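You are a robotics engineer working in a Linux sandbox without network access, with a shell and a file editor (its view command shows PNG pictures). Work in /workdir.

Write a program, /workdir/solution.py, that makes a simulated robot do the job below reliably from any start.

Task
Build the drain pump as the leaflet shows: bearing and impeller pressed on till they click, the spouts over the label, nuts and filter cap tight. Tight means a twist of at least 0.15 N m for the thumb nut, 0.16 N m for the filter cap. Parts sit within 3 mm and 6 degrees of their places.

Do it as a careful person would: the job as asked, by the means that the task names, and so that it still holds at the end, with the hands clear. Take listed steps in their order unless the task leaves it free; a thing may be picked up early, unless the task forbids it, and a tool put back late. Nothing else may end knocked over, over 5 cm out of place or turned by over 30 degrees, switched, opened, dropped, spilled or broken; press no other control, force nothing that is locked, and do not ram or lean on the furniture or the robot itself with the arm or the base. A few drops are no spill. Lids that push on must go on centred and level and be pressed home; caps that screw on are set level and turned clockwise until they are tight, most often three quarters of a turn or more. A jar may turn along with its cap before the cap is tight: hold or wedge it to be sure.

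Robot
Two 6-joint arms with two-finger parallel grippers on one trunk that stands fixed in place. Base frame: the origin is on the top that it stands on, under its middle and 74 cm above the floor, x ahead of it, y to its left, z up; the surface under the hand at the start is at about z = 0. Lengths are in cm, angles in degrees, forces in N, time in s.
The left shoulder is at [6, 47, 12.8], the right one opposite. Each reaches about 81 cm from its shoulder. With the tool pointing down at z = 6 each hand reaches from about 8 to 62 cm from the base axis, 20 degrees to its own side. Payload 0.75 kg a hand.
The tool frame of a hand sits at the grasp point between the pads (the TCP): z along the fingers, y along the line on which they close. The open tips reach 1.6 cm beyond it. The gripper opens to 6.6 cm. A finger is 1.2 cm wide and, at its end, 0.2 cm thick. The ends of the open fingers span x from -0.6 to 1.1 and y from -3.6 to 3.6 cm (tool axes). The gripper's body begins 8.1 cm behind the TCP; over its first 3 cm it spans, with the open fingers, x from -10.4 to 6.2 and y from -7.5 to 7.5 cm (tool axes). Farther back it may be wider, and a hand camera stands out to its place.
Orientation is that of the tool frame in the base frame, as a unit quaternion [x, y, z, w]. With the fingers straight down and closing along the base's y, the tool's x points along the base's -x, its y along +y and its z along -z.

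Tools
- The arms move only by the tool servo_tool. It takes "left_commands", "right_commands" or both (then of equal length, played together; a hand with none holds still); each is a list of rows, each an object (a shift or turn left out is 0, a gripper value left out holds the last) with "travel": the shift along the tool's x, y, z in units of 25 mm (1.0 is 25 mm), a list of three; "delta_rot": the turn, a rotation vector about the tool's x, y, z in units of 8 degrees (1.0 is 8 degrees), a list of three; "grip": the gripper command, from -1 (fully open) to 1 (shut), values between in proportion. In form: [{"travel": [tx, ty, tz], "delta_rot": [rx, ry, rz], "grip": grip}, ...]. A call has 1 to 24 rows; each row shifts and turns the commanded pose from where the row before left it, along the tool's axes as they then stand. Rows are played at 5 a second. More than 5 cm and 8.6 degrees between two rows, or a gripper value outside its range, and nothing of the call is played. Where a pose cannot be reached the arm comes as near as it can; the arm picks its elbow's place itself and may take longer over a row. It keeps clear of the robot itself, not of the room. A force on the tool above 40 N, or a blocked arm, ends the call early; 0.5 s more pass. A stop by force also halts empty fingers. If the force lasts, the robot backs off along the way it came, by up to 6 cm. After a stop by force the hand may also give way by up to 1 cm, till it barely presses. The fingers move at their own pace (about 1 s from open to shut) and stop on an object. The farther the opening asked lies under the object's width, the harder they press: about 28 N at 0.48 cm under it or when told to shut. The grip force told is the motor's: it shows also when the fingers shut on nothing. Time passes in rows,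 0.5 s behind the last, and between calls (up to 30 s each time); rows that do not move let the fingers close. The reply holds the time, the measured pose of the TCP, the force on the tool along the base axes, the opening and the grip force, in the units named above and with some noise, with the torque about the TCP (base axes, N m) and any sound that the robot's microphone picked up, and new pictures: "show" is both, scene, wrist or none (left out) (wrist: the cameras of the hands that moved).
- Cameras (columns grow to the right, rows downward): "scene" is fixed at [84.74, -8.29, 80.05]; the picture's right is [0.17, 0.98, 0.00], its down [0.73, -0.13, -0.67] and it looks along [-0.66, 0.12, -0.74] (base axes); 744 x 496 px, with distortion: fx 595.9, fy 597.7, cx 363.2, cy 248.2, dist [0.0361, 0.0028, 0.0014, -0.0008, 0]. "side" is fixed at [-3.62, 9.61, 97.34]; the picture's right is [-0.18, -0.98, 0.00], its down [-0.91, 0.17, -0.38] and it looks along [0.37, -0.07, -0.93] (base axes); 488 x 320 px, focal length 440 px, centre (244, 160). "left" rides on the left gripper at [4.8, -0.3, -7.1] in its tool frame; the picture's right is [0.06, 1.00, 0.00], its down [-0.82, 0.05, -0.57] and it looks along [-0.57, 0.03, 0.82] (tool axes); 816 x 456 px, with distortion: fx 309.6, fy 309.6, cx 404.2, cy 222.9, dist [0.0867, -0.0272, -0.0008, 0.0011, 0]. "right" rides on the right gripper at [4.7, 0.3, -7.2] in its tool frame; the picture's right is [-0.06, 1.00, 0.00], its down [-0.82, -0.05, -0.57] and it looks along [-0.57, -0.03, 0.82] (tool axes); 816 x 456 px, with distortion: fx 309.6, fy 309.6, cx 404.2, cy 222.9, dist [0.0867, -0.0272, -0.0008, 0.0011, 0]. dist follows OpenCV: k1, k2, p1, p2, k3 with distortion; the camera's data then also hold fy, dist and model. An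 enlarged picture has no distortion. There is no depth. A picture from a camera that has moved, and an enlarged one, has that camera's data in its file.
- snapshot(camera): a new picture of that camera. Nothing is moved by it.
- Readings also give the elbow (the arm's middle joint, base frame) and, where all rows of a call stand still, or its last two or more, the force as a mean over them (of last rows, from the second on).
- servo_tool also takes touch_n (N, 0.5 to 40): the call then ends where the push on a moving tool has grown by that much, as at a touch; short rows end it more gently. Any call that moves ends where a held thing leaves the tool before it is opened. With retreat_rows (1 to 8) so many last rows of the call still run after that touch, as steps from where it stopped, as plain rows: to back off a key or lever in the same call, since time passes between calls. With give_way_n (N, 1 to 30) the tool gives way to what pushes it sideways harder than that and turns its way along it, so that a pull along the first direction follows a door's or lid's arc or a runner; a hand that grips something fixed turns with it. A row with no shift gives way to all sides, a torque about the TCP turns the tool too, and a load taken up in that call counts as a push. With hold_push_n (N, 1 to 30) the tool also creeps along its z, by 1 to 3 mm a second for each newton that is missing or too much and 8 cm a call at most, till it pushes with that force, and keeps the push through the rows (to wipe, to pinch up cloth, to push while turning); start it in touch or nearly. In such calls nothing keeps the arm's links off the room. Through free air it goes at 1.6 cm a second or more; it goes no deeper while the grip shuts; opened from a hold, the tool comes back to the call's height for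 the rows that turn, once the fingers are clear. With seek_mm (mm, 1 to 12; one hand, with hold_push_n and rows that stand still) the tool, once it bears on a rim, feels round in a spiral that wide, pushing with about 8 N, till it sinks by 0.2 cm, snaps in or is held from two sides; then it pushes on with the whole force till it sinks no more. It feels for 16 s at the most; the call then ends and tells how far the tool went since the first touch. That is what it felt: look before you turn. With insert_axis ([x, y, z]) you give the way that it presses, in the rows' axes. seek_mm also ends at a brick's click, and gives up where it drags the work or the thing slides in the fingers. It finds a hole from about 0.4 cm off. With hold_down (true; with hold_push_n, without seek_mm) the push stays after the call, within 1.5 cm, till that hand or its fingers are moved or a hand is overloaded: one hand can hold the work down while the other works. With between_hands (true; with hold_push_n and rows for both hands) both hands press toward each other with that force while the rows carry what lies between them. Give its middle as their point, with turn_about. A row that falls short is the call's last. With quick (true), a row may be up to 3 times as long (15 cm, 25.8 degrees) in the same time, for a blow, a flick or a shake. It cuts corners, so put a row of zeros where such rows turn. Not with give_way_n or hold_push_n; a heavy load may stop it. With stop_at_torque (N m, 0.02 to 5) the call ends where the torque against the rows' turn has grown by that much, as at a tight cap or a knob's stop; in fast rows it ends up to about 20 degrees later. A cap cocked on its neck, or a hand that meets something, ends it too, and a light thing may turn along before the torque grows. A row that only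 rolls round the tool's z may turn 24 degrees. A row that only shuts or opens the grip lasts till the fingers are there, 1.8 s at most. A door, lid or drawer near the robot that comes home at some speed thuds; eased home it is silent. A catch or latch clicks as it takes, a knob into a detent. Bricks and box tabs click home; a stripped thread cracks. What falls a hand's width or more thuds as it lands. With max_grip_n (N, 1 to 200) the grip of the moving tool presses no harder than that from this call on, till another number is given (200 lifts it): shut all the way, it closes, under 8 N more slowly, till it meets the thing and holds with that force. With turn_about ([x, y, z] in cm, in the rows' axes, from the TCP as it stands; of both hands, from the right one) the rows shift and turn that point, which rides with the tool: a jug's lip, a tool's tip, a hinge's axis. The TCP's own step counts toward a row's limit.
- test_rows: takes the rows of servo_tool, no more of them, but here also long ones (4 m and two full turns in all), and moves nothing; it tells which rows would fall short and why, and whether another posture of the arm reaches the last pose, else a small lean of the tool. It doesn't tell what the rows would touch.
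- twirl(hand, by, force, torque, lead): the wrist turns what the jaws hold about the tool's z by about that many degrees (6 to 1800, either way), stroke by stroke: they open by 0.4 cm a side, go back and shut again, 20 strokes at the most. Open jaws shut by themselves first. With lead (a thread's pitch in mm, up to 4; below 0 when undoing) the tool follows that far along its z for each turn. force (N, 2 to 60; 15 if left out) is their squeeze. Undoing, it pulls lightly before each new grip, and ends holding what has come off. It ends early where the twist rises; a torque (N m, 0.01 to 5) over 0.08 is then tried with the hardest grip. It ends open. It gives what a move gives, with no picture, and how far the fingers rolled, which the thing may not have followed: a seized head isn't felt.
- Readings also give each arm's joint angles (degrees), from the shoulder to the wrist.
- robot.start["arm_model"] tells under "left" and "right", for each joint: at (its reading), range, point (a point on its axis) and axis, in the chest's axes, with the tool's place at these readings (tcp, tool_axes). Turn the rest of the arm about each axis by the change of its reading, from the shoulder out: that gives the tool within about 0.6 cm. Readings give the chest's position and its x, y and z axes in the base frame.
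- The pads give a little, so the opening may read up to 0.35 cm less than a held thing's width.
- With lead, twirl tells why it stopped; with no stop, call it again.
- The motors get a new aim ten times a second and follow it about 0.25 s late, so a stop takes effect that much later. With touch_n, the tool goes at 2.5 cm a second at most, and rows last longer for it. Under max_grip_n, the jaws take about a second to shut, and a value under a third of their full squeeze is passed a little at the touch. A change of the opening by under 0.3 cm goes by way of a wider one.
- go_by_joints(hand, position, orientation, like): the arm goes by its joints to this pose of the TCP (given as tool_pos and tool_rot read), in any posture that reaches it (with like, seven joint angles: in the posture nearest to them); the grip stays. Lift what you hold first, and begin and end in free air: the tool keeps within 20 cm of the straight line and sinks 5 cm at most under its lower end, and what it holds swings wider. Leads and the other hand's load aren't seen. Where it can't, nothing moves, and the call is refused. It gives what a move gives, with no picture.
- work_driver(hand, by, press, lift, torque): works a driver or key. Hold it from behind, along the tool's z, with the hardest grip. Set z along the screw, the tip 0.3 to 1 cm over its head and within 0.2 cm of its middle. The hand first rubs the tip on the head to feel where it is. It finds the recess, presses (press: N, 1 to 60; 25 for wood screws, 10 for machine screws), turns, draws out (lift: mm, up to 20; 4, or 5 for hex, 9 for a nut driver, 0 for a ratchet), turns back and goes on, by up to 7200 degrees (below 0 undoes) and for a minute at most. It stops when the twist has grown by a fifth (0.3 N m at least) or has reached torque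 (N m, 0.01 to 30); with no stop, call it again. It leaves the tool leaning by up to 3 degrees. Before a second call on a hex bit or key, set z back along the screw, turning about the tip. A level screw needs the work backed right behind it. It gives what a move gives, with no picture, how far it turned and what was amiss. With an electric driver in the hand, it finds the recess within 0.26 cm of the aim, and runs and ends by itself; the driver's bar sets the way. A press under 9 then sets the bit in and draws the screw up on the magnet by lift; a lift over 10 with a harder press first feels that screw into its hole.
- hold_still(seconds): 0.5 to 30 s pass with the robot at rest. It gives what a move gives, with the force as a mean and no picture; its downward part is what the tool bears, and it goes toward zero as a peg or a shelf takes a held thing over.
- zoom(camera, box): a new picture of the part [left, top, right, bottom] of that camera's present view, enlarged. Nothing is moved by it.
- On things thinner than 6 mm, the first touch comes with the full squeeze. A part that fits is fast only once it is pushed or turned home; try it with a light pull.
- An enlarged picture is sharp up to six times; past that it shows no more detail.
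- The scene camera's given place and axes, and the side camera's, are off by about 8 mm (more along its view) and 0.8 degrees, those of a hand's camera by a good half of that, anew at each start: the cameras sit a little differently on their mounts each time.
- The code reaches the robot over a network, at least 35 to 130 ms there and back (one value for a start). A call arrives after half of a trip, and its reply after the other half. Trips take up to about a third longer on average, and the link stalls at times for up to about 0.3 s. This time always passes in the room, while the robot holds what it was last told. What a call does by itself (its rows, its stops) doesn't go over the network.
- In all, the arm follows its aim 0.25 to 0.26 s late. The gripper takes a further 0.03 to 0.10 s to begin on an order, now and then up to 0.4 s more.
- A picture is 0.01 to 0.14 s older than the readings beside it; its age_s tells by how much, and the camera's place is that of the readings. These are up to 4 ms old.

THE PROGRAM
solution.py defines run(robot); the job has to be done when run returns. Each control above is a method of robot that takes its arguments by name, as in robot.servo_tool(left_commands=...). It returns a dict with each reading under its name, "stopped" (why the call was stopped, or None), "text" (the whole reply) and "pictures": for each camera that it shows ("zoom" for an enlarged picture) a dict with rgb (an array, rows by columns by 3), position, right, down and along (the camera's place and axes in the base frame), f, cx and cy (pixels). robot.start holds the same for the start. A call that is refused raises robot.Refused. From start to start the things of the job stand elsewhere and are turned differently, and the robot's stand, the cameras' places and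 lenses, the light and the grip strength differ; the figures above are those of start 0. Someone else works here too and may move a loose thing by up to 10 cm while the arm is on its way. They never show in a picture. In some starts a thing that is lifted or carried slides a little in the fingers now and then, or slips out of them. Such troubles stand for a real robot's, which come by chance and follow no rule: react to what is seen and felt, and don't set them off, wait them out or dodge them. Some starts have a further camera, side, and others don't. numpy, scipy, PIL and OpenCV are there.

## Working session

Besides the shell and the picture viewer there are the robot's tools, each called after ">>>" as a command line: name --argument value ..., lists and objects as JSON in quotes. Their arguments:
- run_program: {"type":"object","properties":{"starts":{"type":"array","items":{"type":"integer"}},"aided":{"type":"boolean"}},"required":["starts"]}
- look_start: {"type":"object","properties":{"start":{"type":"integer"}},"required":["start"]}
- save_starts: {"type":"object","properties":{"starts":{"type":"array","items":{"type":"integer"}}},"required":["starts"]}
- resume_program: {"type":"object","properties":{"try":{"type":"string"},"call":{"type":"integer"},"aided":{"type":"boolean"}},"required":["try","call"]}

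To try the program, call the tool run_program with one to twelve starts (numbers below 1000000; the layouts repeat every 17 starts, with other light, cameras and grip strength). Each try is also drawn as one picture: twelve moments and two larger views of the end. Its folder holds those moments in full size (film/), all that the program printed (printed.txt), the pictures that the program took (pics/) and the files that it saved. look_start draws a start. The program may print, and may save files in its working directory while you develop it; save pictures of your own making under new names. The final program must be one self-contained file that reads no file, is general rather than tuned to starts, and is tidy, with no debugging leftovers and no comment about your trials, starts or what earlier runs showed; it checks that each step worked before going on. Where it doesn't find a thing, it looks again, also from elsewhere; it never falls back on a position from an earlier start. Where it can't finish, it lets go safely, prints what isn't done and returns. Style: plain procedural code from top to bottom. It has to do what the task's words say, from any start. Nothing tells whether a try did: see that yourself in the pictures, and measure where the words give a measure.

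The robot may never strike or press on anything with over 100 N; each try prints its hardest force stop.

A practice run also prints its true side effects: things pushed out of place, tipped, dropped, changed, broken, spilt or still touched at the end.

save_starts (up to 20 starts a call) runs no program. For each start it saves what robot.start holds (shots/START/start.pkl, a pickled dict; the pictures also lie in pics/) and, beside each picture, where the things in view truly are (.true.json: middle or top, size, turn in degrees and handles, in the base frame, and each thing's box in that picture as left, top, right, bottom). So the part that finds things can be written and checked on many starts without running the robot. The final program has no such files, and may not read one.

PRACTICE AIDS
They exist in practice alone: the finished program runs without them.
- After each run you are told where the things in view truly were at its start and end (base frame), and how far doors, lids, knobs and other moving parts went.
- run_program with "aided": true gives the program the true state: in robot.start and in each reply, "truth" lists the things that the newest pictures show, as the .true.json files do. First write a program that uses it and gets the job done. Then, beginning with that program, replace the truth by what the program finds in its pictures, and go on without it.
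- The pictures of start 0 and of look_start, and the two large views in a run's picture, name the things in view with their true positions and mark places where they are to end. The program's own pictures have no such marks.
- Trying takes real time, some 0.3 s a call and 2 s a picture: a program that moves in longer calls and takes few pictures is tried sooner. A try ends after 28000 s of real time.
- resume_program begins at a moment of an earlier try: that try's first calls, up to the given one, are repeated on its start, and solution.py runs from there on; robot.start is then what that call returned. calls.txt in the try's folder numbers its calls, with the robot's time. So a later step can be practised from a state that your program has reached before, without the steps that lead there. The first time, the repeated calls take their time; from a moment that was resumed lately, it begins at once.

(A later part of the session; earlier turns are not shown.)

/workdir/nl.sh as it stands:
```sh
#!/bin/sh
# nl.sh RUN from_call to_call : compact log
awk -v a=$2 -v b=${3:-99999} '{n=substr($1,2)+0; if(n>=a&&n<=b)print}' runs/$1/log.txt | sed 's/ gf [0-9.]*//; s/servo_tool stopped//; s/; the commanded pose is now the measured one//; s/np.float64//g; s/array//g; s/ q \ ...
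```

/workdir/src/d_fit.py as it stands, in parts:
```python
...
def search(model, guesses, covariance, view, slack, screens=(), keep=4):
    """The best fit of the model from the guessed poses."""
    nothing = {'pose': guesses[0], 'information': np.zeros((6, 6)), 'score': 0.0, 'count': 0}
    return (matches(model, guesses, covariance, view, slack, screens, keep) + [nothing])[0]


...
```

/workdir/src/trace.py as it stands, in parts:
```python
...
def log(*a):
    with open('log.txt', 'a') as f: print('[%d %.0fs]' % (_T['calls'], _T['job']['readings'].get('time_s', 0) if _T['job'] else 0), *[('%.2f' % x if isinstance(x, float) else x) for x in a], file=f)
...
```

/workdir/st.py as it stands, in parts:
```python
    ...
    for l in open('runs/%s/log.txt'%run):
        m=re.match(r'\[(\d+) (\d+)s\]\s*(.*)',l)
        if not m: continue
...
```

```bash
cd /workdir && sed -n 1,175p runs/020_start9/log.txt | sed 's/  */ /g; s/ d \[.*//; s/ gf .*//' | cut -c1-130
```

```text
[10 0s] #001 found motor s=0.60 n=1087 [ 11.94 -22.22 1.69] tilt 3.5
[10 0s] #002 found housing s=0.74 n=709 [ 36.59 -22.17 1.81] tilt 0.8
[10 0s] #003 found cap s=0.64 n=451 [ 34.9 -32.7 1.6] tilt 1.7
[10 0s] #004 found ring s=0.80 n=279 [32.89 17.18 2.22] tilt 2.1
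[10 0s] #005 found filter s=0.64 n=540 [37.74 7.23 1.26] tilt 1.2
[10 0s] #006 found impeller s=0.69 n=433 [45.1 1.07 1.11] tilt 0.0
[10 0s] #007 found bearing s=0.79 n=313 [33.06 37.82 0.88] tilt 0.1
[10 0s] #008 found collar s=0.81 n=235 [23.09 13.8 1.32] tilt 3.2
[10 0s] #009 found rotor s=0.62 n=226 [ 32.47 -13.39 1.01] tilt 0.2
[10 0s] #010 found nut s=0.79 n=302 [26.38 11.65 0.71] tilt 1.9
[10 0s] #011 found nut s=0.71 n=302 [16.72 3.83 0.81] tilt 0.3
[10 0s] #012 found nut s=0.63 n=302 [ 23.4 -13.47 0.99] tilt 1.6
[13 19s] #013 fingers s=0.90 n=152 [36.05 39.52 17.72] tilt 158.9
[15 21s] #014 fingers s=0.90 n=134 [36.1 39.91 18.53] tilt 159.3
[18 23s] #015 fingers s=0.89 n=128 [ 36.62 -39.71 19.52] tilt 159.6
[20 25s] #016 fingers s=0.85 n=127 [ 35.97 -39.94 19.11] tilt 159.9
[21 28s] VISIT right [ 11.82 -22.27 4.92] [ 10.66 -29.59 18.14]
[22 28s] #017 rough motor s=0.71 n=1009 [ 12.35 -24.93 0.53] tilt 1.3
[23 28s] #018 motor s=0.75 n=1010 [ 12.35 -24.91 0.51] tilt 1.2
[24 28s] #019 rough cap s=0.72 n=410 [ 35.14 -35.12 -1.04] tilt 4.3
[25 28s] #020 cap s=0.72 n=408 [ 35.14 -35.13 -1.04] tilt 4.4
[26 28s] #021 rough nut s=0.85 n=290 [ 26.46 -15.34 1.09] tilt 0.8
[27 28s] #022 nut s=0.84 n=290 [ 26.47 -15.32 1.08] tilt 0.7
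[28 32s] VISIT right [ 35.5 -22.18 5.42] [ 26.16 -29.73 18.22]
[29 32s] #023 rough housing s=0.82 n=684 [ 39.27 -23.93 1. ] tilt 0.4
[30 32s] #024 housing s=0.84 n=684 [ 39.27 -23.93 0.99] tilt 0.4
[31 32s] #025 rotor
[33 38s] VISIT left [32.91 17.18 2.47] [26.63 27.88 18.1 ]
[34 38s] #026 rough ring s=0.82 n=278 [34.97 16.72 1.4 ] tilt 1.4
[35 38s] #027 ring s=0.84 n=278 [34.96 16.72 1.4 ] tilt 1.5
[36 38s] #028 rough filter s=0.75 n=573 [40.4 7.31 0.37] tilt 0.9
[37 38s] #029 filter s=0.75 n=573 [40.4 7.3 0.38] tilt 0.7
[38 38s] #030 rough nut s=0.71 n=297 [29.44 10.42 0.95] tilt 0.4
[39 38s] #031 nut s=0.67 n=295 [29.43 10.49 1.01] tilt 0.6
[40 42s] VISIT left [45.1 1.08 1.82] [39.21 11.29 17.03]
[41 42s] #032 rough filter s=0.72 n=513 [39.75 6.21 1.11] tilt 0.7
[42 42s] #033 filter s=0.70 n=514 [39.75 6.2 1.1 ] tilt 0.8
[43 42s] #034 rough impeller s=0.68 n=409 [46.91 -0.07 0.83] tilt 0.4
[44 42s] #035 impeller s=0.69 n=407 [46.91 -0.09 0.81] tilt 0.5
[45 46s] VISIT left [33.06 37.82 1.53] [26.32 40.29 17.52]
[46 46s] #036 rough bearing s=0.81 n=310 [34.76 35.88 1. ] tilt 0.5
[47 46s] #037 bearing s=0.81 n=310 [34.75 35.88 1. ] tilt 0.5
[48 46s] #038 rough collar s=0.90 n=198 [25.2 12.41 1.06] tilt 0.4
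[49 46s] #039 collar s=0.90 n=198 [25.2 12.4 1.05] tilt 0.3
[50 50s] VISIT right [ 32.49 -13.39 3.36] [ 26.4 -23.98 17.95]
[51 50s] #040 cap s=0.66 n=386 [ 38.04 -34.66 0.91] tilt 0.2
[52 50s] #041 rough rotor s=0.83 n=225 [ 35.75 -15.35 1.03] tilt 0.3
[53 50s] #042 rotor s=0.84 n=225 [ 35.68 -15.43 1.09] tilt 0.3
[54 50s] #043 nut s=0.80 n=300 [ 26.98 -15.49 1.02] tilt 0.3
[56 57s] VISIT left [16.72 3.83 1.67] [14.86 15.74 17.17]
[57 57s] #044 ring s=0.87 n=277 [34.82 15.62 1.73] tilt 0.1
[58 57s] #045 rough nut s=0.75 n=301 [19.4 2.25 0.93] tilt 0.0
[59 57s] #046 nut s=0.78 n=300 [19.38 2.27 0.96] tilt 0.3
[59 57s] CHECKPOINT motor real 168 cpu 22
[59 57s] SITE [23. 0.] 45.00 39 ['nut']
[59 57s] RELOCATE nut right 0.52 lean 0.00 tool tilt 0.31
[62 66s] #047 rough nut s=0.26 n=277 [21.97 2.54 0.64] tilt 1.2
[63 66s] #048 nut s=0.19 n=278 [21.91 2.43 0.83] tilt 1.2
[64 66s] #049 rough nut s=0.28 n=219 [19.49 -1.83 0.59] tilt 4.0
[65 66s] #050 nut s=0.17 n=263 [19.31 -1.65 0.68] tilt 7.0
[65 66s] LOSE nut [19.38 2.27 0.96]
[65 66s] SITE [23. 0.] 45.00 39 []
[65 66s] RELOCATE motor right 0.80 lean 0.00 tool tilt 4.79
[67 70s] #051 motor s=0.72 n=853 [ 15.42 -24.35 0.88] tilt 4.8
[70 74s] down [ 15.04 -24.25 5.59] right [ 15. -24.23 5.71] axis [-4.85 -0.27] gap 6.57
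[70 74s] TRUTH pump motor [13.0, -22.9, 5.3] 53.00 5 [0.0, 10.7]
[71 76s] shut right [ 15. -24.25 5.73] axis [-4.94 -0.41] gap 5.32
[73 77s] #052 held motor s=0.60 n=723 [ 15.3 -24.64 3.43] tilt 4.7
[75 81s] #053 held motor s=0.58 n=724 [22.8 0.14 2.93] tilt 3.0
[77 84s] set down right [22.39 0.56 2.03] axis [ 2.12 -1.55] gap 5.30
[80 87s] #054 rough motor s=0.22 n=805 [22.3 0.63 0.95] tilt 0.3
[81 87s] #055 motor s=0.21 n=839 [22.61 0.17 1.04] tilt 0.6
[82 87s] #056 rough motor s=0.24 n=795 [22.62 0.58 1.6 ] tilt 0.7
[83 87s] #057 motor s=0.29 n=792 [22.39 0.55 1.94] tilt 0.8
[83 87s] LOSE motor [22.39 0.56 0.9 ]
[93 87s] #058 found nut s=0.71 n=302 [ 23.31 -13.5 0.78] tilt 1.1
[94 104s] VISIT right [ 23.32 -13.51 1.64] [ 19.69 -19.58 17.68]
[95 104s] #059 housing s=0.79 n=642 [ 39.68 -24.4 0.94] tilt 0.3
[96 104s] #060 rough nut s=0.25 n=170 [ 26.68 -15.4 0.84] tilt 1.0
[97 104s] #061 nut s=0.83 n=296 [ 27.25 -15.38 1.02] tilt 0.7
[98 104s] #062 nut s=0.83 n=284 [ 27.27 -15.38 1.01] tilt 0.3
[100 111s] VISIT left [23. 5. 2.] [20.63 16.9 17.03]
[103 111s] #063 cell 23 5
[103 111s] #064 cell 23 -5
[103 111s] #065 cell 23 15
[103 111s] #066 found motor s=0.52 n=902 [21.29 0.68 1.83] tilt 7.9
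[104 111s] #067 rough motor s=0.56 n=979 [21.3 0.66 1.85] tilt 8.1
[105 111s] #068 motor s=0.56 n=979 [21.29 0.68 1.86] tilt 8.0
[105 111s] SITE [23. 0.] 45.00 39 []
[105 111s] RELOCATE motor left 0.64 lean 0.00 tool tilt 7.96
[107 117s] #069 motor s=0.76 n=609 [21.31 0.84 1.85] tilt 7.8
[110 121s] down [20.79 1.27 6.71] left [20.77 1.23 6.77] axis [-6.18 4.89] gap 6.60
[110 121s] TRUTH pump motor [19.6, 2.0, 6.3] 50.00 8 [0.9, 11.8]
[111 122s] shut left [20.73 1.19 6.75] axis [-6.04 4.97] gap 5.37
[113 124s] #070 held motor s=0.54 n=464 [20.39 1.84 3.51] tilt 4.9
[115 126s] #071 held motor s=0.56 n=464 [23.2 -0.16 3.95] tilt 0.7
[117 129s] set down left [23.05 -0.29 2.27] axis [-0.4 1.18] gap 5.38
[120 132s] #072 rough motor s=0.24 n=641 [23.29 -0.68 1.5 ] tilt 0.5
[121 132s] #073 motor s=0.36 n=594 [22.88 -0.35 2.04] tilt 0.4
[122 132s] #074 rough motor s=0.30 n=614 [22.84 -0.48 1.61] tilt 0.6
[123 132s] #075 motor s=0.35 n=598 [22.91 -0.37 2.01] tilt 0.8
[123 132s] LOSE motor [23.05 -0.29 0.9 ]
[135 149s] VISIT right [23. -5. 2.] [ 20.75 -17.11 16.98]
[139 149s] #076 cell 23 -5
[139 149s] #077 cell 23 5
[139 149s] #078 cell 23 -15
[139 149s] #079 cell 13 -15
[139 149s] #080 found motor s=0.36 n=913 [24.82 -0.86 1.69] tilt 6.3
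[140 149s] #081 rough motor s=0.40 n=1024 [24.84 -0.91 1.84] tilt 6.8
[141 149s] #082 motor s=0.43 n=1012 [24.84 -1.02 1.92] tilt 7.2
[141 149s] LOSE motor [24.82 -0.86 1.69]
[141 149s] #083 found motor s=0.74 n=869 [24.81 -1.53 2.17] tilt 10.1
[142 149s] #084 rough motor s=0.73 n=983 [24.81 -1.55 2.15] tilt 10.1
[143 149s] #085 motor s=0.73 n=981 [24.81 -1.56 2.16] tilt 10.1
[143 149s] SITE [23. 0.] 45.00 39 []
[143 149s] RELOCATE motor left 0.64 lean 10.00 tool tilt 0.12
[146 163s] #086 rough motor s=0.74 n=590 [23.5 -0.83 2.16] tilt 9.8
[147 163s] #087 motor s=0.73 n=590 [23.49 -0.83 2.16] tilt 9.8
[149 167s] down [24.05 -0.08 6.36] left [27.53 -0.01 9.62] axis [-3.62 3.19] gap 6.60
[149 167s] TRUTH pump motor [22.8, 0.7, 6.9] 40.00 10 [0.9, 12.9]
[150 172s] shut left [21.55 -0.74 4.86] axis [ 2.31 -1.3 ] gap 3.02
[153 175s] #088 rough motor s=0.12 n=667 [24.85 -2.18 2.83] tilt 16.5
[154 175s] #089 motor s=0.12 n=652 [23.36 -2.36 2.32] tilt 16.6
[155 175s] #090 rough motor s=0.31 n=594 [20.56 -2.9 1.64] tilt 11.7
[156 175s] #091 motor s=0.33 n=613 [20.56 -2.8 1.64] tilt 11.5
[156 175s] LOSE motor [24.67 -0.73 1.69]
[168 192s] VISIT right [23. -5. 2.] [ 20.83 -16.94 17.37]
[173 192s] #092 cell 23 -5
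[173 192s] #093 cell 23 5
[173 192s] #094 cell 23 -15
[173 192s] #095 cell 13 -15
[173 192s] #096 cell 43 -15
[173 192s] #097 found motor s=0.74 n=957 [20.55 -3.22 1.91] tilt 11.5
[174 192s] #098 rough motor s=0.74 n=1012 [20.55 -3.23 1.92] tilt 11.4
[175 192s] #099 motor s=0.73 n=1012 [20.56 -3.22 1.91] tilt 11.4
[175 192s] SITE [23. 0.] 30.00 39 []
[175 192s] RELOCATE motor left 0.95 lean 10.00 tool tilt 2.06
[178 204s] #100 motor s=0.64 n=823 [20.59 -2.67 1.63] tilt 11.2
[181 208s] down [18.93 -2.66 6.35] left [19.02 -2.58 6.34] axis [-1.27 1.81] gap 6.60
[181 208s] TRUTH pump motor [17.7, -1.6, 6.2] 27.00 11 [-0.1, 12.5]
[182 210s] shut left [18.98 -2.52 6.29] axis [-1.27 1.58] gap 5.33
[184 211s] #101 held motor s=0.52 n=753 [19.66 -2.46 3.47] tilt 10.3
[186 214s] #102 held motor s=0.56 n=753 [23.32 -0.11 4.07] tilt 0.8
[188 217s] set down left [23.27 -0.31 2.25] axis [-0.44 1.45] gap 5.33
[191 220s] #103 motor s=0.27 n=815 [22.98 -0.04 1.39] tilt 1.5
[192 220s] #104 rough motor s=0.22 n=822 [23.33 -0.22 1.09] tilt 0.2
[193 220s] #105 motor s=0.20 n=819 [23.35 -0.23 1.12] tilt 0.2
[193 220s] LOSE motor [23.27 -0.31 0.9 ]
[205 236s] VISIT right [23. -5. 2.] [ 20.82 -16.9 17.27]
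[210 236s] #106 cell 23 -5
[210 236s] #107 cell 23 5
[210 236s] #108 cell 23 -15
[210 236s] #109 cell 13 -15
[210 236s] #110 cell 43 -15
[210 236s] #111 found motor s=0.70 n=860 [23.19 -0.81 2.03] tilt 8.7
[211 236s] #112 rough motor s=0.70 n=976 [23.18 -0.8 2.03] tilt 8.7
[212 236s] #113 motor s=0.70 n=976 [23.18 -0.81 2.04] tilt 8.7
[212 236s] SITE [23. 0.] 30.00 39 []
[212 236s] RELOCATE motor left 0.60 lean 0.00 tool tilt 8.66
[215 248s] #114 motor s=0.76 n=627 [23.11 -0.72 1.89] tilt 8.7
[218 252s] down [22.68 -0.1 6.66] left [22.6 -0.08 6.48] axis [-4.06 7.15] gap 6.60
[218 252s] TRUTH pump motor [21.5, 1.0, 6.4] 30.00 9 [0.9, 11.9]
[219 254s] shut left [22.68 -0.1 6.51] axis [-4.31 7.16] gap 5.37
[221 255s] #115 held motor s=0.65 n=465 [22.54 -0.14 3.35] tilt 7.1
[223 258s] #116 held motor s=0.57 n=465 [23.3 -0.38 4.08] tilt 1.5
[225 261s] set down left [23.27 -0.36 2.2 ] axis [-0.57 1.32] gap 5.37
[228 264s] #117 motor s=0.30 n=559 [22.9 -0.05 0.81] tilt 0.3
[229 264s] #118 rough motor s=0.36 n=540 [22.7 -0.11 1.47] tilt 1.1
[230 264s] #119 motor s=0.43 n=534 [22.74 -0.13 1.79] tilt 0.7
[230 264s] CHECKPOINT rotor real 634 cpu 90
[230 264s] FIT rotor right
[233 272s] #120 rotor s=0.86 n=222 [ 35.37 -14.64 0.95] tilt 0.3
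[237 277s] down [ 35.38 -14.63 6.1 ] right [ 35.35 -14.65 6.23] axis [0.21 0.2 ] gap 2.51
[237 277s] TRUTH magnet rotor [34.6, -14.3, 4.0] -58.00 0 [0.9, 7.1]
[238 278s] shut right [ 35.39 -14.59 6.25] axis [ 0.05 -0. ] gap 0.49
```

```bash
cd /workdir && ls shots | head -40; python - <<'EOF'
import json,glob
for s in (9,):
    seen={}
    for f in glob.glob(f'shots/{s}/pics/*.true.json'):
        d=json.load(open(f))
        for t in (d if isinstance(d,list) else d.get('things',d)):
            seen[(t['name'],tuple(t['centre']))]=t
    for k,t in seen.items(): print(k,t['yaw'],t['tilt'])
EOF
```

```text
0
1
10
11
12
13
14
15
16
2
3
4
5
6
7
8
9
('pump motor', (13.0, -22.9, 5.3)) 53.0 5
('magnet rotor', (34.6, -14.3, 4.0)) -58.0 0
('seal ring', (34.4, 15.8, 2.0)) -90.0 0
('pump housing', (38.3, -23.2, 4.7)) -90.0 0
('fluff filter', (39.4, 6.1, 3.5)) -81.0 0
('brass bearing', (34.5, 36.0, 1.5)) 119.0 0
('impeller', (46.7, 0.1, 1.7)) -13.0 0
('thumb nut', (28.4, 10.2, 1.7)) 5.0 0
('thumb nut', (19.1, 2.4, 1.7)) -112.0 0
('thumb nut', (25.8, -14.5, 1.7)) -164.0 0
('filter cap', (37.0, -33.6, 2.9)) -175.0 0
('drain pump kit board', (42.9, -2.7, 0.9)) -90.0 0
('leaflet', (60.0, -2.7, 14.2)) -90.0 0
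```

```bash
cd /workdir && a=$(grep "CHECKPOINT bearing" runs/020_start13/log.txt | sed 's/\[//; s/ .*//'); W=210 ./nl.sh 020_start13 $a $((a+45))
```

```text
[125 153s] #065 fitted rotor s=0.70 n=117 [24.65 1.41 1.32] tilt 1.2 d [-0.02 -0.07 -0.16 -1.09 -0.16 -0.06]
[125 153s] MISFIT rotor felt [ 0.02 -0.02 -0.02] seen (([-0. , 0.08, -0.16]), (1.1))
[125 153s] CHECKPOINT bearing real 339 cpu 38
[125 153s] FIT bearing left
[128 161s] #066 bearing s=0.85 n=311 [17.79 22.61 0.96] tilt 0.4 d [-0.03 0. -0.04 -0. 0.18 -0.33]
[132 166s] down [17.8 22.6 1.49] left [17.72 22.71 1.38] axis [ 0.48 -0.18] gap 4.22 F [-0.4, 2.0, 1.9] T [0.03, 0.01, -0.15] q6 
[133 167s] shut left [17.62 22.66 1.34] axis [ 0.79 -0.09] gap 2.69 F [-1.3, 2.8, 0.9] T [-0.04, -0.09, -0.06] q6 
[136 173s] #067 held bearing s=0.77 n=287 [24.84 1.44 9.26] tilt 0.9 d [-0.01 0.07 -0.04 0.3 -0.38 -0.04]
[137 173s] #068 motor s=0.78 n=569 [24.62 1.37 0.86] tilt 0.0 d [-0.04 -0.11 -0.02 0.09 0.15 0.16]
[142 179s] trimmed [24.62 1.38 7.69] left [24.66 1.32 8.38] axis [ 0.37 -0.1 ] gap 2.69 F [-2.4, 8.2, -1.6] T [0.0, -0.01, 0.08] q6 -22.4
[143 181s] entered 0.06 left [24.69 1.11 7.74] axis [-0.88 1.39] gap 2.69 F [3.7, -7.5, 8.1] T [0.14, 0.05, -0.08] q6 -21.6
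[144 192s] ! in row 3 (left hand): it sank and bears again, or is held from two sides ['the left tool went since the first touch: [-0.05, -0.24, -0.62]']
[144 192s] sought -0.55 left [24.63 0.85 7.14] axis [-1.06 1.86] gap 2.59 F [0.9, -2.8, 2.2] T [0.1, 0.12, -0.02] q6 -21.5
[145 194s] pressed 0.45 left [24.65 0.37 5.59] axis [-1.28 3.15] gap 2.59 F [-1.1, 0.3, 13.1] T [0.0, 0.12, 0.16] q6 -21.8
[146 195s] pressed 0.41 left [24.68 0.25 5.54] axis [-1.45 3.47] gap 2.57 F [-0.6, -0.8, 15.9] T [0.3, 0.17, 0.04] q6 -21.7
[147 197s] pressed 0.41 left [24.68 0.25 5.54] axis [-1.53 3.54] gap 2.57 F [-0.9, 0.3, 16.1] T [0.29, 0.23, 0.04] q6 -21.7
[150 200s] #069 motor s=0.70 n=615 [24.71 1.34 0.88] tilt 0.1 d [ 0.09 -0.04 -0.01 0.04 -0.04 0.09]
[151 200s] #070 fitted bearing s=0.20 n=307 [25.3 1.79 6. ] tilt 3.9 d [ 0.59 0.44 0.85 -0.65 -3.83 -0.02]
[151 200s] #071 fitted bearing s=0.23 n=304 [24.09 1.66 5.51] tilt 5.3 d [-0.62 0.31 0.37 -0.62 -5.2 -0.29]
[152 203s] VISIT left [24.71 1.35 5.8 ] [21.19 7.21 19.11]
[153 203s] #072 motor s=0.72 n=1059 [24.7 1.38 0.87] tilt 0.0 d [-0. 0.04 -0.03 -0.01 -0.01 -0.12]
[154 203s] #073 fitted bearing s=0.22 n=310 [25.23 1.84 5.41] tilt 2.1 d [ 0.53 0.45 0.27 -0.76 2. -0.03]
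[154 203s] #074 fitted bearing s=0.22 n=310 [25.04 1.96 5.79] tilt 7.4 d [ 0.34 0.57 0.64 -5.63 4.83 0.04]
[160 213s] trimmed [24.7 1.39 6.95] left [24.64 1.34 7.61] axis [-0.23 0.62] gap 1.49 F [0.7, -4.3, 9.1] T [0.06, -0.01, 0.04] q6 6.8
[162 216s] pressed 1.16 left [24.73 0.96 7.5 ] axis [-0.86 3.04] gap 1.49 F [-4.5, 7.4, 33.0] T [0.19, 0.35, -0.1] q6 7.2
[164 218s] #075 motor s=0.74 n=438 [24.86 0.99 0.88] tilt 0.1 d [ 0.17 -0.4 -0.02 -0.07 0.02 0.26]
[165 218s] #076 fitted bearing s=0.24 n=283 [25.16 1.56 5.65] tilt 2.3 d [ 0.3 0.55 0.5 -0.73 -2.23 0.11]
[165 218s] #077 fitted bearing s=0.24 n=266 [25.15 1.62 6.2 ] tilt 9.3 d [ 0.29 0.61 1.06 4.96 -7.88 -0.14]
[166 221s] VISIT left [24.86 1. 5.8 ] [21.28 6.93 19. ]
[167 221s] #078 motor s=0.73 n=1060 [24.88 1. 0.87] tilt 0.0 d [ 0.02 -0. -0.03 0.02 -0.01 -0.01]
[168 221s] #079 fitted bearing s=0.21 n=309 [25.45 1.42 5.31] tilt 1.2 d [ 0.57 0.42 0.16 -0.67 1. -0.06]
[168 221s] #080 fitted bearing s=0.22 n=310 [25.16 1.64 5.89] tilt 6.3 d [ 0.28 0.64 0.74 -1.58 6.08 -0.26]
```

```bash
cd /workdir && a=$(grep "CHECKPOINT bearing" runs/020_start5/log.txt | sed 's/\[//; s/ .*//'); grep bearing runs/020_start5/log.txt | head -8 | cut -c1-150;  awk -v a=$a '{n=substr($1,2)+0; if(n>=a&&n<=a+60)print}' runs/020_start5/log.txt | sed 's/  */ /g' | grep -v cell | cut -c1-230
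```

```text
[70 64s]  #046 found bearing s=0.64 n=305 [15.45  5.08  0.33] tilt 48.9
[71 64s]  #047 rough bearing s=0.66 n=305 [15.51  4.79  0.65] tilt 49.1 d [ 0.06 -0.29  0.32 -0.29 -0.17  0.01]
[72 64s]  #048 bearing s=0.66 n=306 [15.52  4.78  0.66] tilt 49.1 d [ 0.06 -0.3   0.33 -1.42 -0.06  0.98]
[131 167s] CHECKPOINT bearing real 367 cpu 29
[131 167s] RELOCATE bearing left 3.66 lean 40.00 tool tilt 9.09
[133 172s]  #069 bearing
[134 172s]  #070 bearing
[134 172s] LOSE bearing [14.7   4.42  0.62]
[131 167s] #068 fitted rotor s=0.75 n=98 [23.24 -1.85 1.45] tilt 0.0 d [ 0.01 -0.01 -0.05 0.02 0.01 -0. ]
[131 167s] MISFIT rotor felt [-0.22 0.12 -0.02] seen (array([-0.01, 0.01, -0.05]), np.float64(0.0))
[131 167s] TRUTH pump motor [22.9, -2.7, 5.6] 150.00 0 [0.9, 10.2]
[131 167s] TRUTH magnet rotor [23.5, -1.8, 4.6] -61.00 0 [1.5, 7.7]
[131 167s] CHECKPOINT bearing real 367 cpu 29
[131 167s] RELOCATE bearing left 3.66 lean 40.00 tool tilt 9.09
[133 172s] #069 bearing
[134 172s] #070 bearing
[134 172s] LOSE bearing [14.7 4.42 0.62]
[145 179s] VISIT left [13. 5. 2.] [11.66 11.8 16.89]
[147 179s] #073 found bearing s=0.50 n=313 [7.55 4.6 0.15] tilt 1.4
[148 179s] #074 rough bearing s=0.54 n=315 [ 7.49 4.43 -0.2 ] tilt 0.4 d [-0.06 -0.17 -0.35 -1.36 1. -0.08]
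[149 179s] #075 bearing s=0.51 n=315 [ 7.49 4.42 -0.22] tilt 0.3 d [-0.06 -0.18 -0.38 -1.24 1.18 -0.1 ]
[149 179s] LOSE bearing [7.55 4.6 0.15]
[150 182s] VISIT left [13. 15. 2.] [11.94 21.99 17.79]
[153 186s] VISIT left [23. 5. 2.] [24.05 11.92 17.24]
[156 194s] VISIT right [23. -5. 2.] [ 20.57 -16.9 17.23]
[159 196s] VISIT right [ 13. -15. 2.] [ 11.85 -21.81 17.74]
[162 203s] VISIT left [13. 25. 2.] [10.92 36.77 17.8 ]
[167 209s] VISIT left [33. 5. 2.] [29.46 10.99 16.56]
[171 212s] VISIT left [33. 15. 2.] [21.6 18.96 17.72]
[176 220s] VISIT right [ 13. -25. 2.] [ 10.85 -37.31 17.53]
[179 224s] VISIT right [ 33. -15. 2.] [ 23.75 -22.54 16.94]
[183 230s] VISIT left [33. 25. 2.] [26.94 35.4 17.87]
[189 237s] VISIT right [ 23. -25. 2.] [ 17.14 -35.4 17.69]
```

```bash
cd /workdir && cat > ins.py <<'EOF'
import sys,re,glob
# ins.py BATCH: one line per insertion
import numpy as np
V=lambda s: np.array(s.replace(',',' ').split(),float)
rows=[]
for run in sorted(glob.glob('runs/%s_start*'%sys.argv[1])):
    kind=None; cur=None
    for l in open(run+'/log.txt'):
        m=re.match(r'\[(\d+) (\d+)s\]\s*(.*)',l)
        if not m: continue
        t=m[3]; b=re.findall(r'\[([^\[\]]*)\]',t)
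        if t.startswith('FIT'): kind=t.split()[1]; side=t.split()[2][0]
        if t.startswith('trimmed'): tgt=V(b[0]); at=V(b[1]); ax=V(b[2])
        if t.startswith('entered'):
            cur=[kind,'%s %s@%s'%(side,run.split('start')[1],m[1]),'trim %5.2f %5.2f'%tuple((at-tgt)[:2]),'ent %s (%5.2f %5.2f) dax %.1f'%(t.split()[1],*(V(b[0])-tgt)[:2],np.linalg.norm(V(b[1])-ax))]; rows.append(cur)
        if cur and t.startswith(('sought','pressed')): cur.append('%s %s (%.2f)'%(t[0].upper(),t.split()[1],np.linalg.norm((V(b[0])-tgt)[:2])))
        if cur and 'heard' in t: cur.append(re.search(r'heard: (\w+)',t)[1])
        if t.startswith('MISFIT'): cur=None
for k in sys.argv[2:] or ['rotor','bearing','impeller','ring','housing','nut','filter','cap']:
    for r in rows:
        if r[0]==k: print(*r)
EOF
python ins.py 020 rotor bearing impeller ring housing nut filter
```

```text
rotor l 0@94 trim  0.04 -0.04 ent -1.03 ( 0.11  0.01) dax 0.1 P 0.06 (0.18)
rotor l 12@96 trim  0.07  0.00 ent -0.87 (-0.04 -0.03) dax 0.4 P 0.13 (0.08)
rotor r 13@120 trim  0.08  0.20 ent -1.32 (-0.04  0.04) dax 0.7 P -0.02 (0.02)
rotor l 14@96 trim -0.01  0.00 ent -0.93 ( 0.05 -0.08) dax 0.4 P 0.14 (0.16)
rotor l 16@111 trim  0.05 -0.17 ent 0.03 ( 0.08 -0.28) dax 1.1 S -0.49 (0.14) P -0.34 (0.10)
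rotor l 2@89 trim  0.14 -0.11 ent 0.13 ( 0.13 -0.21) dax 1.3 S -2.23 (0.16) P -0.12 (0.08)
rotor r 3@99 trim  0.08  0.10 ent -0.94 ( 0.01  0.00) dax 0.3 P 0.09 (0.14)
rotor l 5@115 trim  0.01 -0.07 ent 0.00 ( 0.23 -0.28) dax 0.6 S -0.37 (1.02)
rotor l 5@124 trim  0.00 -0.15 ent -0.44 ( 0.07  0.07) dax 0.7 S -3.99 (0.19) P -0.01 (0.26)
rotor l 6@210 trim -0.02  0.00 ent -1.28 ( 0.03  0.03) dax 0.4 P 0.18 (0.05)
rotor r 7@83 trim  0.04  0.01 ent -1.45 (-0.01  0.02) dax 0.1 P 0.07 (0.01)
rotor l 8@109 trim  0.07 -0.17 ent -1.13 ( 0.09  0.02) dax 0.4 P 0.02 (0.10)
rotor r 9@272 trim  0.00  0.03 ent -1.03 ( 0.07 -0.04) dax 0.3 P -0.20 (0.50)
bearing l 0@113 trim  0.06 -0.08 ent 0.00 ( 0.27 -0.28) dax 1.5 S -0.60 (0.42) P 0.96 (0.77) P 0.73 (0.84) P 0.68 (0.86) snap P 0.06 (0.12)
bearing l 12@126 trim -0.04 -0.03 ent 0.01 (-0.03 -0.32) dax 1.7 S -0.60 (0.31) P 1.58 (0.50) snap P -0.04 (0.21)
bearing l 13@143 trim  0.04 -0.06 ent 0.06 ( 0.07 -0.27) dax 1.9 S -0.55 (0.53) P 0.45 (1.01) P 0.41 (1.13) P 0.41 (1.13) P 1.16 (0.43) P 0.86 (0.20)
bearing r 14@133 trim -0.01  0.00 ent -0.65 (-0.01  0.07) dax 0.5 snap P 0.01 (0.06)
bearing r 16@131 trim  0.05  0.06 ent -1.44 ( 0.01  0.00) dax 0.0 snap P 0.10 (0.04)
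bearing l 2@107 trim  0.08 -0.03 ent -0.96 (-0.07 -0.04) dax 0.5 snap P -0.03 (0.10)
bearing l 3@117 trim -0.01  0.02 ent -0.83 (-0.04  0.08) dax 0.4 P 0.20 (0.16) snap P 0.07 (0.14) pop snap P -0.01 (0.09)
bearing l 6@231 trim -0.03 -0.05 ent 0.08 ( 0.11 -0.36) dax 1.5 S -1.16 (0.09) P 0.06 (0.05) P 0.06 (0.05) P 0.06 (0.06) snap P 0.00 (0.29)
bearing l 7@101 trim -0.01 -0.10 ent -1.16 (-0.03  0.03) dax 0.2 snap P 0.02 (0.10)
bearing l 8@129 trim  0.15 -0.11 ent -1.53 (-0.04  0.07) dax 0.5 snap P 0.07 (0.06)
bearing l 9@298 trim -0.08  0.00 ent -0.99 ( 0.01 -0.06) dax 0.4 snap P 0.03 (0.30)
impeller l 0@140 trim  0.02 -0.03 ent -0.88 ( 0.01 -0.08) dax 0.7 snap P -0.06 (0.09)
impeller l 12@155 trim  0.06 -0.08 ent 0.00 ( 0.10 -0.39) dax 1.2 snap S -1.31 (0.30) P -0.02 (0.30)
impeller l 14@150 trim  0.04 -0.02 ent -1.00 ( 0.03 -0.06) dax 0.7 snap P 0.03 (0.16)
impeller l 16@149 trim  0.07 -0.10 ent -1.14 (-0.01  0.02) dax 0.1 snap P 0.04 (0.02)
impeller l 2@145 trim -0.04 -0.05 ent -1.22 (-0.03 -0.01) dax 0.4 snap P 0.01 (0.10)
impeller l 3@145 trim  0.06 -0.04 ent -0.16 (-0.01 -0.08) dax 0.8 snap S -1.31 (0.03) P -0.02 (0.02)
impeller l 6@289 trim  0.04 -0.03 ent 0.00 ( 0.16 -0.28) dax 1.5 snap S -1.26 (0.22) P 0.04 (0.18)
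impeller l 7@119 trim  0.03 -0.10 ent -0.91 ( 0.03 -0.04) dax 0.5 snap P -0.04 (0.12)
impeller l 8@148 trim -0.03 -0.03 ent -0.96 ( 0.00  0.00) dax 0.7 snap P -0.09 (0.09)
impeller r 9@331 trim  0.06  0.01 ent -1.13 ( 0.18 -0.12) dax 0.7 snap P -0.01 (0.19)
ring l 0@158 trim -0.01 -0.02 ent -0.85 ( 0.01  0.03) dax 0.7 P -0.04 (0.03)
ring l 12@176 trim  0.02 -0.06 ent -0.36 ( 0.02 -0.12) dax 0.2 S -0.74 (0.29) P -0.04 (0.27)
ring l 14@168 trim  0.08 -0.04 ent -0.80 ( 0.04 -0.04) dax 0.4 P 0.03 (0.06)
ring l 16@169 trim -0.05  0.01 ent -0.50 ( 0.01 -0.04) dax 0.7 P 0.30 (0.04)
ring l 2@169 trim  0.04 -0.12 ent -0.21 (-0.02 -0.19) dax 0.8 S -0.80 (0.14) P -0.01 (0.15)
ring l 3@164 trim  0.00 -0.07 ent -0.40 (-0.13 -0.03) dax 0.7 S -0.76 (0.45) P 0.06 (0.44)
ring l 6@306 trim  0.03 -0.03 ent -0.80 (-0.01  0.05) dax 0.8 P 0.00 (0.05)
ring l 7@138 trim  0.05 -0.05 ent -0.80 ( 0.02 -0.03) dax 0.3 P -0.02 (0.04)
ring l 8@169 trim -0.02 -0.01 ent -0.54 ( 0.12 -0.10) dax 0.5 P -0.05 (0.17)
ring l 9@352 trim  0.05 -0.03 ent -0.71 ( 0.11 -0.04) dax 0.4 P -0.04 (0.17)
housing r 0@177 trim  0.04  0.00 ent -1.05 (-0.02  0.07) dax 0.1 P -0.04 (0.12)
housing r 12@197 trim  0.07  0.10 ent -1.50 (-0.14 -0.04) dax 1.0 P -0.07 (0.02)
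housing r 14@199 trim  0.04 -0.02 ent -1.07 (-0.04 -0.01) dax 0.5 P -0.06 (0.02)
housing r 16@195 trim  0.25  0.06 ent 0.71 ( 0.32  0.22) dax 1.7 S -1.08 (0.47) P 0.46 (0.35)
housing r 2@190 trim  0.09  0.17 ent -1.35 (-0.10 -0.02) dax 0.3 P 0.06 (0.05)
housing r 3@183 trim  0.06  0.04 ent -1.16 ( 0.01  0.04) dax 0.5 P -0.02 (0.16)
housing r 6@325 trim  0.01  0.13 ent -0.91 ( 0.11  0.09) dax 0.4 P 0.01 (0.23)
housing r 7@157 trim  0.02  0.02 ent -0.78 (-0.07  0.08) dax 0.3 P -0.04 (0.13)
housing r 8@189 trim -0.02  0.05 ent 0.11 ( 0.07  0.41) dax 1.7 S -1.64 (0.27) P -0.01 (0.31)
housing r 9@372 trim  0.08  0.05 ent -1.02 ( 0.01 -0.04) dax 0.2 P -0.00 (0.13)
nut r 0@194 trim  0.03 -0.02 ent -0.61 ( 0.01 -0.04) dax 0.5 P -0.03 (0.09)
nut r 0@288 trim -0.01 -0.01 ent -0.66 ( 0.06 -0.03) dax 0.8 P 0.01 (0.07)
nut r 0@383 trim  0.01  0.05 ent 0.05 ( 0.01  0.11) dax 1.4 S -0.60 (0.10) P 0.07 (0.11)
nut r 12@213 trim  0.01  0.09 ent -0.57 ( 0.00  0.01) dax 0.1 P -0.03 (0.03)
nut r 12@355 trim  0.02  0.02 ent -0.66 ( 0.06 -0.03) dax 0.8 P 0.01 (0.06)
nut r 12@460 trim  0.01  0.24 ent -0.47 ( 0.01 -0.07) dax 1.2 P 0.01 (0.09)
nut r 14@216 trim  0.05 -0.03 ent 0.04 ( 0.11  0.18) dax 1.5 S -0.68 (0.17) P -0.01 (0.17)
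nut r 14@312 trim -0.03  0.07 ent -0.66 ( 0.05 -0.05) dax 0.4 P 0.02 (0.07)
nut l 14@406 trim -0.01 -0.03 ent -0.64 ( 0.07 -0.03) dax 0.4 P 0.04 (0.09)
nut r 16@212 trim  0.06 -0.01 ent -0.62 ( 0.01  0.01) dax 0.4 P 0.03 (0.06)
nut r 16@316 trim -0.05  0.02 ent -0.64 ( 0.05  0.02) dax 0.4 P 0.03 (0.06)
nut r 16@423 trim -0.01 -0.01 ent -0.61 (-0.03  0.03) dax 1.1 P 0.07 (0.05)
nut r 2@210 trim -0.02  0.08 ent -0.61 (-0.03  0.09) dax 0.5 P 0.07 (0.11)
nut l 2@341 trim  0.01 -0.05 ent -0.65 (-0.04  0.00) dax 0.5 P 0.02 (0.05)
nut r 2@456 trim  0.08  0.03 ent -0.58 (-0.01  0.04) dax 0.3 P 0.05 (0.08)
nut r 3@202 trim -0.01 -0.04 ent -0.62 (-0.01  0.01) dax 0.1 P 0.04 (0.02)
nut r 3@348 trim -0.02  0.05 ent -0.66 ( 0.06  0.01) dax 0.7 P 0.01 (0.08)
nut l 3@466 trim -0.03  0.02 ent -0.04 (-0.03 -0.08) dax 0.7 S -0.64 (0.11) P 0.04 (0.11)
nut r 6@344 trim -0.01 -0.03 ent -0.08 ( 0.01  0.08) dax 1.2 S -0.65 (0.02) P 0.02 (0.03)
nut r 6@483 trim  0.06  0.05 ent -0.13 ( 0.08 -0.02) dax 0.4 S -0.65 (0.05) P 0.02 (0.06)
nut l 6@582 trim -0.01 -0.03 ent -0.64 ( 0.01  0.04) dax 0.4 P 0.03 (0.03)
nut r 7@174 trim  0.07 -0.01 ent -0.68 (-0.02 -0.04) dax 0.3 P 0.00 (0.03)
nut l 7@287 trim  0.06  0.00 ent -0.66 (-0.01 -0.07) dax 0.3 P 0.02 (0.10)
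nut r 7@405 trim -0.03  0.03 ent 0.08 ( 0.05  0.25) dax 1.2 S -0.60 (0.08) P 0.08 (0.08)
nut r 8@208 trim -0.03 -0.03 ent -0.60 (-0.01 -0.02) dax 0.3 P 0.06 (0.01)
nut r 8@372 trim  0.06  0.05 ent -0.02 ( 0.01  0.02) dax 0.1 S -0.57 (0.05) P 0.09 (0.05)
nut r 9@391 trim -0.02  0.05 ent -0.07 ( 0.14  0.08) dax 1.1 S -0.66 (0.17) P 0.02 (0.18)
nut l 9@498 trim -0.05 -0.02 ent -0.61 ( 0.12 -0.04) dax 0.5 P 0.07 (0.32)
filter l 0@508 trim -0.03 -0.04 ent -1.11 (-0.02  0.01) dax 0.5 P -0.04 (0.04)
filter l 12@557 trim -0.03 -0.03 ent -0.99 ( 0.04  0.07) dax 0.3 P -0.01 (0.17)
filter l 14@541 trim  0.04 -0.07 ent -1.07 ( 0.00  0.00) dax 0.8 P 0.03 (0.09)
filter r 16@553 trim  0.04  0.00 ent -1.06 ( 0.06 -0.07) dax 0.3 P 0.28 (0.05)
filter l 2@577 trim  0.01  0.01 ent -1.47 ( 0.06 -0.04) dax 0.5 P 0.47 (0.13)
filter r 3@594 trim -0.03 -0.01 ent -1.01 ( 0.00  0.02) dax 0.5 P 0.03 (0.01)
filter l 6@737 trim -0.05  0.01 ent -1.09 ( 0.13  0.09) dax 0.5 P -0.00 (0.16)
filter l 6@768 trim -0.02 -0.02 ent -0.99 ( 0.00  0.01) dax 0.3 P -0.01 (0.03)
filter l 7@520 trim  0.05  0.02 ent -1.13 (-0.02 -0.03) dax 0.6 P -0.01 (0.05)
```

```bash
cd /workdir && python tv.py 020_start5 48 69 73 020_start13 67 68 70
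```

```text
(no output)
```

View /workdir/pics/m.png

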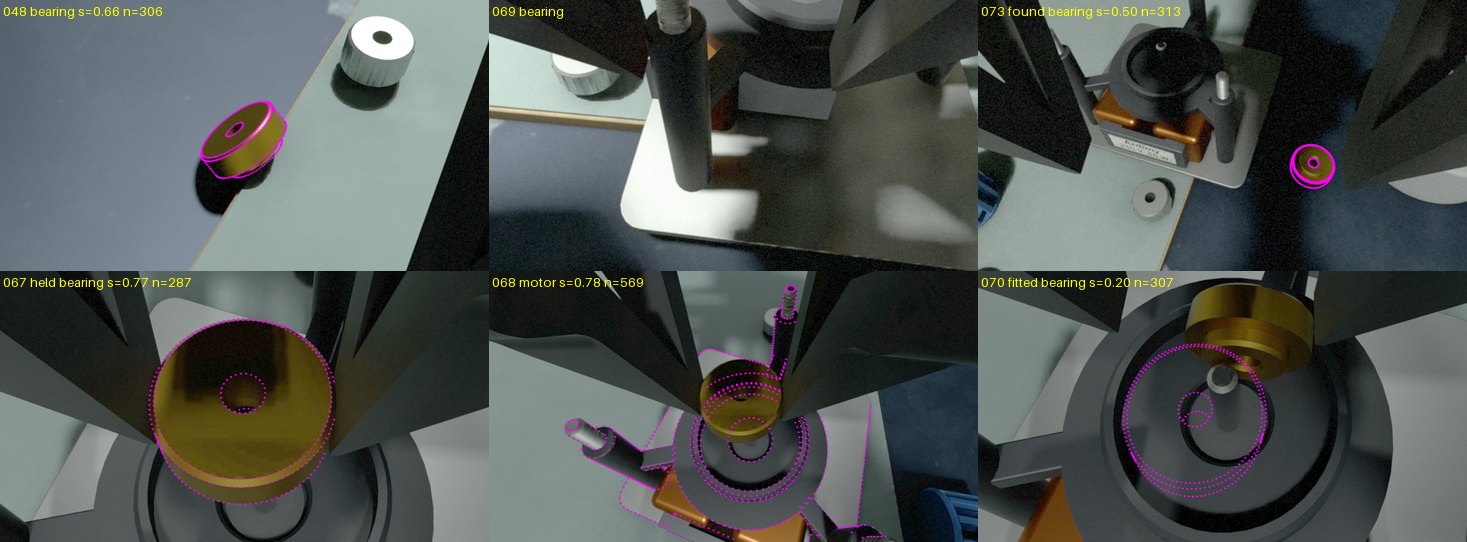

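```bash
cd /workdir && sed -n 126,136p runs/020_start5/calls.txt | cut -c1-400; grep -n "!" runs/020_start5/log.txt | grep -v snapshot | cut -c1-260; grep "TRUTH pump motor" runs/020_start5/log.txt | head -12; ls runs/020_start5/film; cat runs/020_start5/printed.txt
```

```text
126 164.0 s servo_tool
127 165.2 s servo_tool
128 166.9 s servo_tool
129 166.9 s zoom
130 167.3 s zoom
131 167.6 s zoom
132 171.6 s servo_tool
133 171.7 s zoom
134 172.0 s zoom
135 172.2 s zoom
136 172.4 s zoom
92:[116 142s]    ! servo_tool None ['the left tool went since the first touch: [0.25, -0.45, -0.35]']
101:[125 163s]    ! servo_tool stopped in row 3 (left hand): it sank and bears again, or is held from two sides; the commanded pose is now the measured one ['the left tool went since the first touch: [-0.11, 0.07, -2.05]']
162:[196 246s]    ! servo_tool None ["left hand out of reach, approached as far as the arm can: row 10 (row 10: the arm would meet the robot's body; short by 1.3 cm and 1.0 degrees)"]
175:[208 261s]    ! servo_tool None ["right hand out of reach, approached as far as the arm can: row 13 (row 13: the arm would meet the robot's body; short by 1.4 cm and 1.0 degrees)"]
199:[239 286s]    ! servo_tool stopped in row 4 (right hand): the force on the tool passed its limit at 47 N (the readings are from after the stop); the commanded pose is now the measured one []
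217:[261 315s]    ! servo_tool stopped in row 4 (right hand): the force on the tool passed its limit at 48 N (the readings are from after the stop); the commanded pose is now the measured one []
[91 96s]    TRUTH pump motor [38.8, 1.5, 5.6] -176.00 0 [0.9, 10.2]
[115 125s]    TRUTH pump motor [22.9, -2.6, 5.6] 150.00 0 [0.9, 10.2]
[124 151s]    TRUTH pump motor [22.9, -2.6, 5.6] 150.00 0 [0.9, 10.2]
[131 167s]    TRUTH pump motor [22.9, -2.7, 5.6] 150.00 0 [0.9, 10.2]
00_0s.png
01_30s.png
02_51s.png
03_72s.png
04_93s.png
05_111s.png
06_163s.png
07_194s.png
08_230s.png
09_271s.png
10_320s.png
11_370s.png
Stopped because the bearing won't go on. Not done: bearing, impeller, ring, housing, nut, nut, nut, filter, cap.
```

```bash
cd /workdir && python - <<'EOF'
from PIL import Image
ims=[Image.open('runs/020_start5/film/%s.png'%n) for n in ('06_163s','07_194s','11_370s')]
print(ims[0].size)
w,h=ims[0].size
M=Image.new('RGB',(1500,400))
for k,i in enumerate(ims): M.paste(i.crop((w*.3,h*.2,w*.75,h*.74)).resize((500,400)).point(lambda v:255*(v/255)**.6),(500*k,0))
M.save('pics/m.png')
EOF
sed -n 190,222p runs/020_start5/log.txt | sed 's/  */ /g' | cut -c1-210
```

```text
(640, 400)
[230 274s] VISIT left [13. 5. 2.] [14.25 12.02 17.63]
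[232 274s] #122 cell 13 5
[232 274s] #123 cell 13 -5
[232 274s] #124 found bearing s=0.64 n=311 [7.61 4.61 0.2 ] tilt 1.1
[233 274s] #125 rough bearing s=0.59 n=311 [ 7.49 4.43 -0.17] tilt 0.4 d [-0.12 -0.18 -0.37 -0.95 1.16 0.03]
[234 274s] #126 bearing s=0.60 n=311 [ 7.51 4.44 -0.16] tilt 0.4 d [-0.1 -0.18 -0.36 -0.94 1.03 0.04]
[234 274s] RELOCATE bearing right 3.40 lean 30.00 tool tilt 30.20
[237 284s] #127 rough bearing s=0.51 n=289 [ 7.51 4.4 -0.34] tilt 1.5 d [ 0.01 -0.03 -0.18 -1. 0.56 10.51]
[238 284s] #128 bearing s=0.50 n=289 [ 7.52 4.41 -0.38] tilt 0.8 d [ 0.02 -0.02 -0.22 -0.38 0.13 16.64]
[239 286s] ! servo_tool stopped in row 4 (right hand): the force on the tool passed its limit at 47 N (the readings are from after the stop); the commanded pose is now the measured one []
[240 288s] down [7.38 4.36 0.28] right [9.58 5.06 3.24] axis [26.99 4.21] gap 4.70 gf 4.80 F [7.6, 4.0, 26.4] T [-0.68, -1.19, -0.21] q [75.4 47.8 54.7 25.9 89.7 59.5]
[240 288s] TRUTH brass bearing [7.7, 4.5, 0.6] -88.00 180 [0.0, 1.2]
[241 294s] shut right [9.61 4.66 3.22] axis [27.12 5.11] gap 3.74 gf 24.30 F [5.5, -6.5, 28.9] T [-0.31, -1.4, -0.67] q [75.3 47.7 55. 25.8 90.5 59.6]
[244 297s] #129 rough bearing s=0.45 n=274 [7.52 4.27 0.1 ] tilt 10.4 d [-0.01 -0.12 0.36 -8.13 5.56 -0.1 ]
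[245 297s] #130 bearing s=0.43 n=268 [ 7.47 4.34 -0.18] tilt 8.3 d [-0.06 -0.05 0.08 -5.46 5.53 -0.08]
[245 297s] RELOCATE bearing right 2.67 lean 20.00 tool tilt 27.99
[247 300s] #131 rough bearing s=0.52 n=261 [ 7.48 4.37 -0.32] tilt 2.9 d [ 0.01 0.03 -0.14 5.35 -1.65 38.95]
[248 300s] #132 bearing s=0.52 n=267 [ 7.49 4.38 -0.32] tilt 2.8 d [ 0.02 0.04 -0.13 6.27 0.2 63.55]
[250 304s] down [7.45 4.37 0.3 ] right [7.79 4.82 1.28] axis [19.65 11.42] gap 4.21 gf 0.10 F [3.1, 17.1, 8.0] T [-0.69, -0.46, 0.54] q [80.5 52.8 47.2 17.9 95.1 52.2]
[250 304s] TRUTH brass bearing [7.7, 4.5, 0.6] -88.00 180 [0.0, 1.2]
[251 305s] shut right [7.8 4.82 1.28] axis [19.62 11.13] gap 0.00 gf 16.80 F [3.3, 16.7, 9.6] T [-0.65, -0.41, 0.54] q [80.5 52.5 47.8 17.8 94.6 52.3]
[254 308s] #133 rough bearing s=0.47 n=265 [ 7.49 4.39 -0.04] tilt 1.9 d [-0.02 0.01 0.19 3.6 -1.08 -0.05]
[255 308s] #134 bearing s=0.42 n=259 [ 7.43 4.38 -0.07] tilt 4.5 d [-0.08 0. 0.16 3.43 1.5 -0.03]
[256 308s] #135 rough bearing s=0.57 n=270 [ 7.54 4.37 -0.26] tilt 1.6 d [ 0.03 -0.01 -0.03 2.55 -3.65 0.32]
[257 308s] #136 bearing s=0.51 n=266 [ 7.53 4.37 -0.3 ] tilt 1.6 d [ 0.02 -0.01 -0.08 2.43 -3.36 0.32]
[257 308s] RELOCATE bearing right 3.41 lean 30.00 tool tilt 30.36
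[259 312s] #137 bearing s=0.50 n=285 [ 7.55 4.37 -0.31] tilt 1.5 d [ 0.02 0. -0.01 0.1 -0.04 -1.09]
[261 315s] ! servo_tool stopped in row 4 (right hand): the force on the tool passed its limit at 48 N (the readings are from after the stop); the commanded pose is now the measured one []
[261 315s] down [7.4 4.32 0.22] right [9.09 5.91 4.33] axis [23.66 9. ] gap 4.21 gf 0.00 F [-1.6, -8.4, -2.3] T [0.05, -0.11, 0.0] q [ 77.8 54.2 39.7 22.1 100.4 54.3]
[262 316s] shut right [9.1 5.91 4.66] axis [23.63 9.17] gap 0.00 gf 19.00 F [-3.3, -16.2, -0.7] T [0.11, -0.12, 0.0] q [ 77.8 54.3 38.7 22.1 101.3 54.4]
[265 320s] #138 rough bearing s=0.51 n=262 [7.58 4.41 0.5 ] tilt 7.1 d [ 0.04 0.04 0.82 -1.42 6.87 -0.37]
[266 320s] #139 bearing s=0.48 n=275 [7.61 4.36 0.47] tilt 7.3 d [ 0.07 -0.01 0.79 -4.33 4.77 -0.64]
[266 320s] RELOCATE bearing right 2.59 lean 20.00 tool tilt 26.63
```

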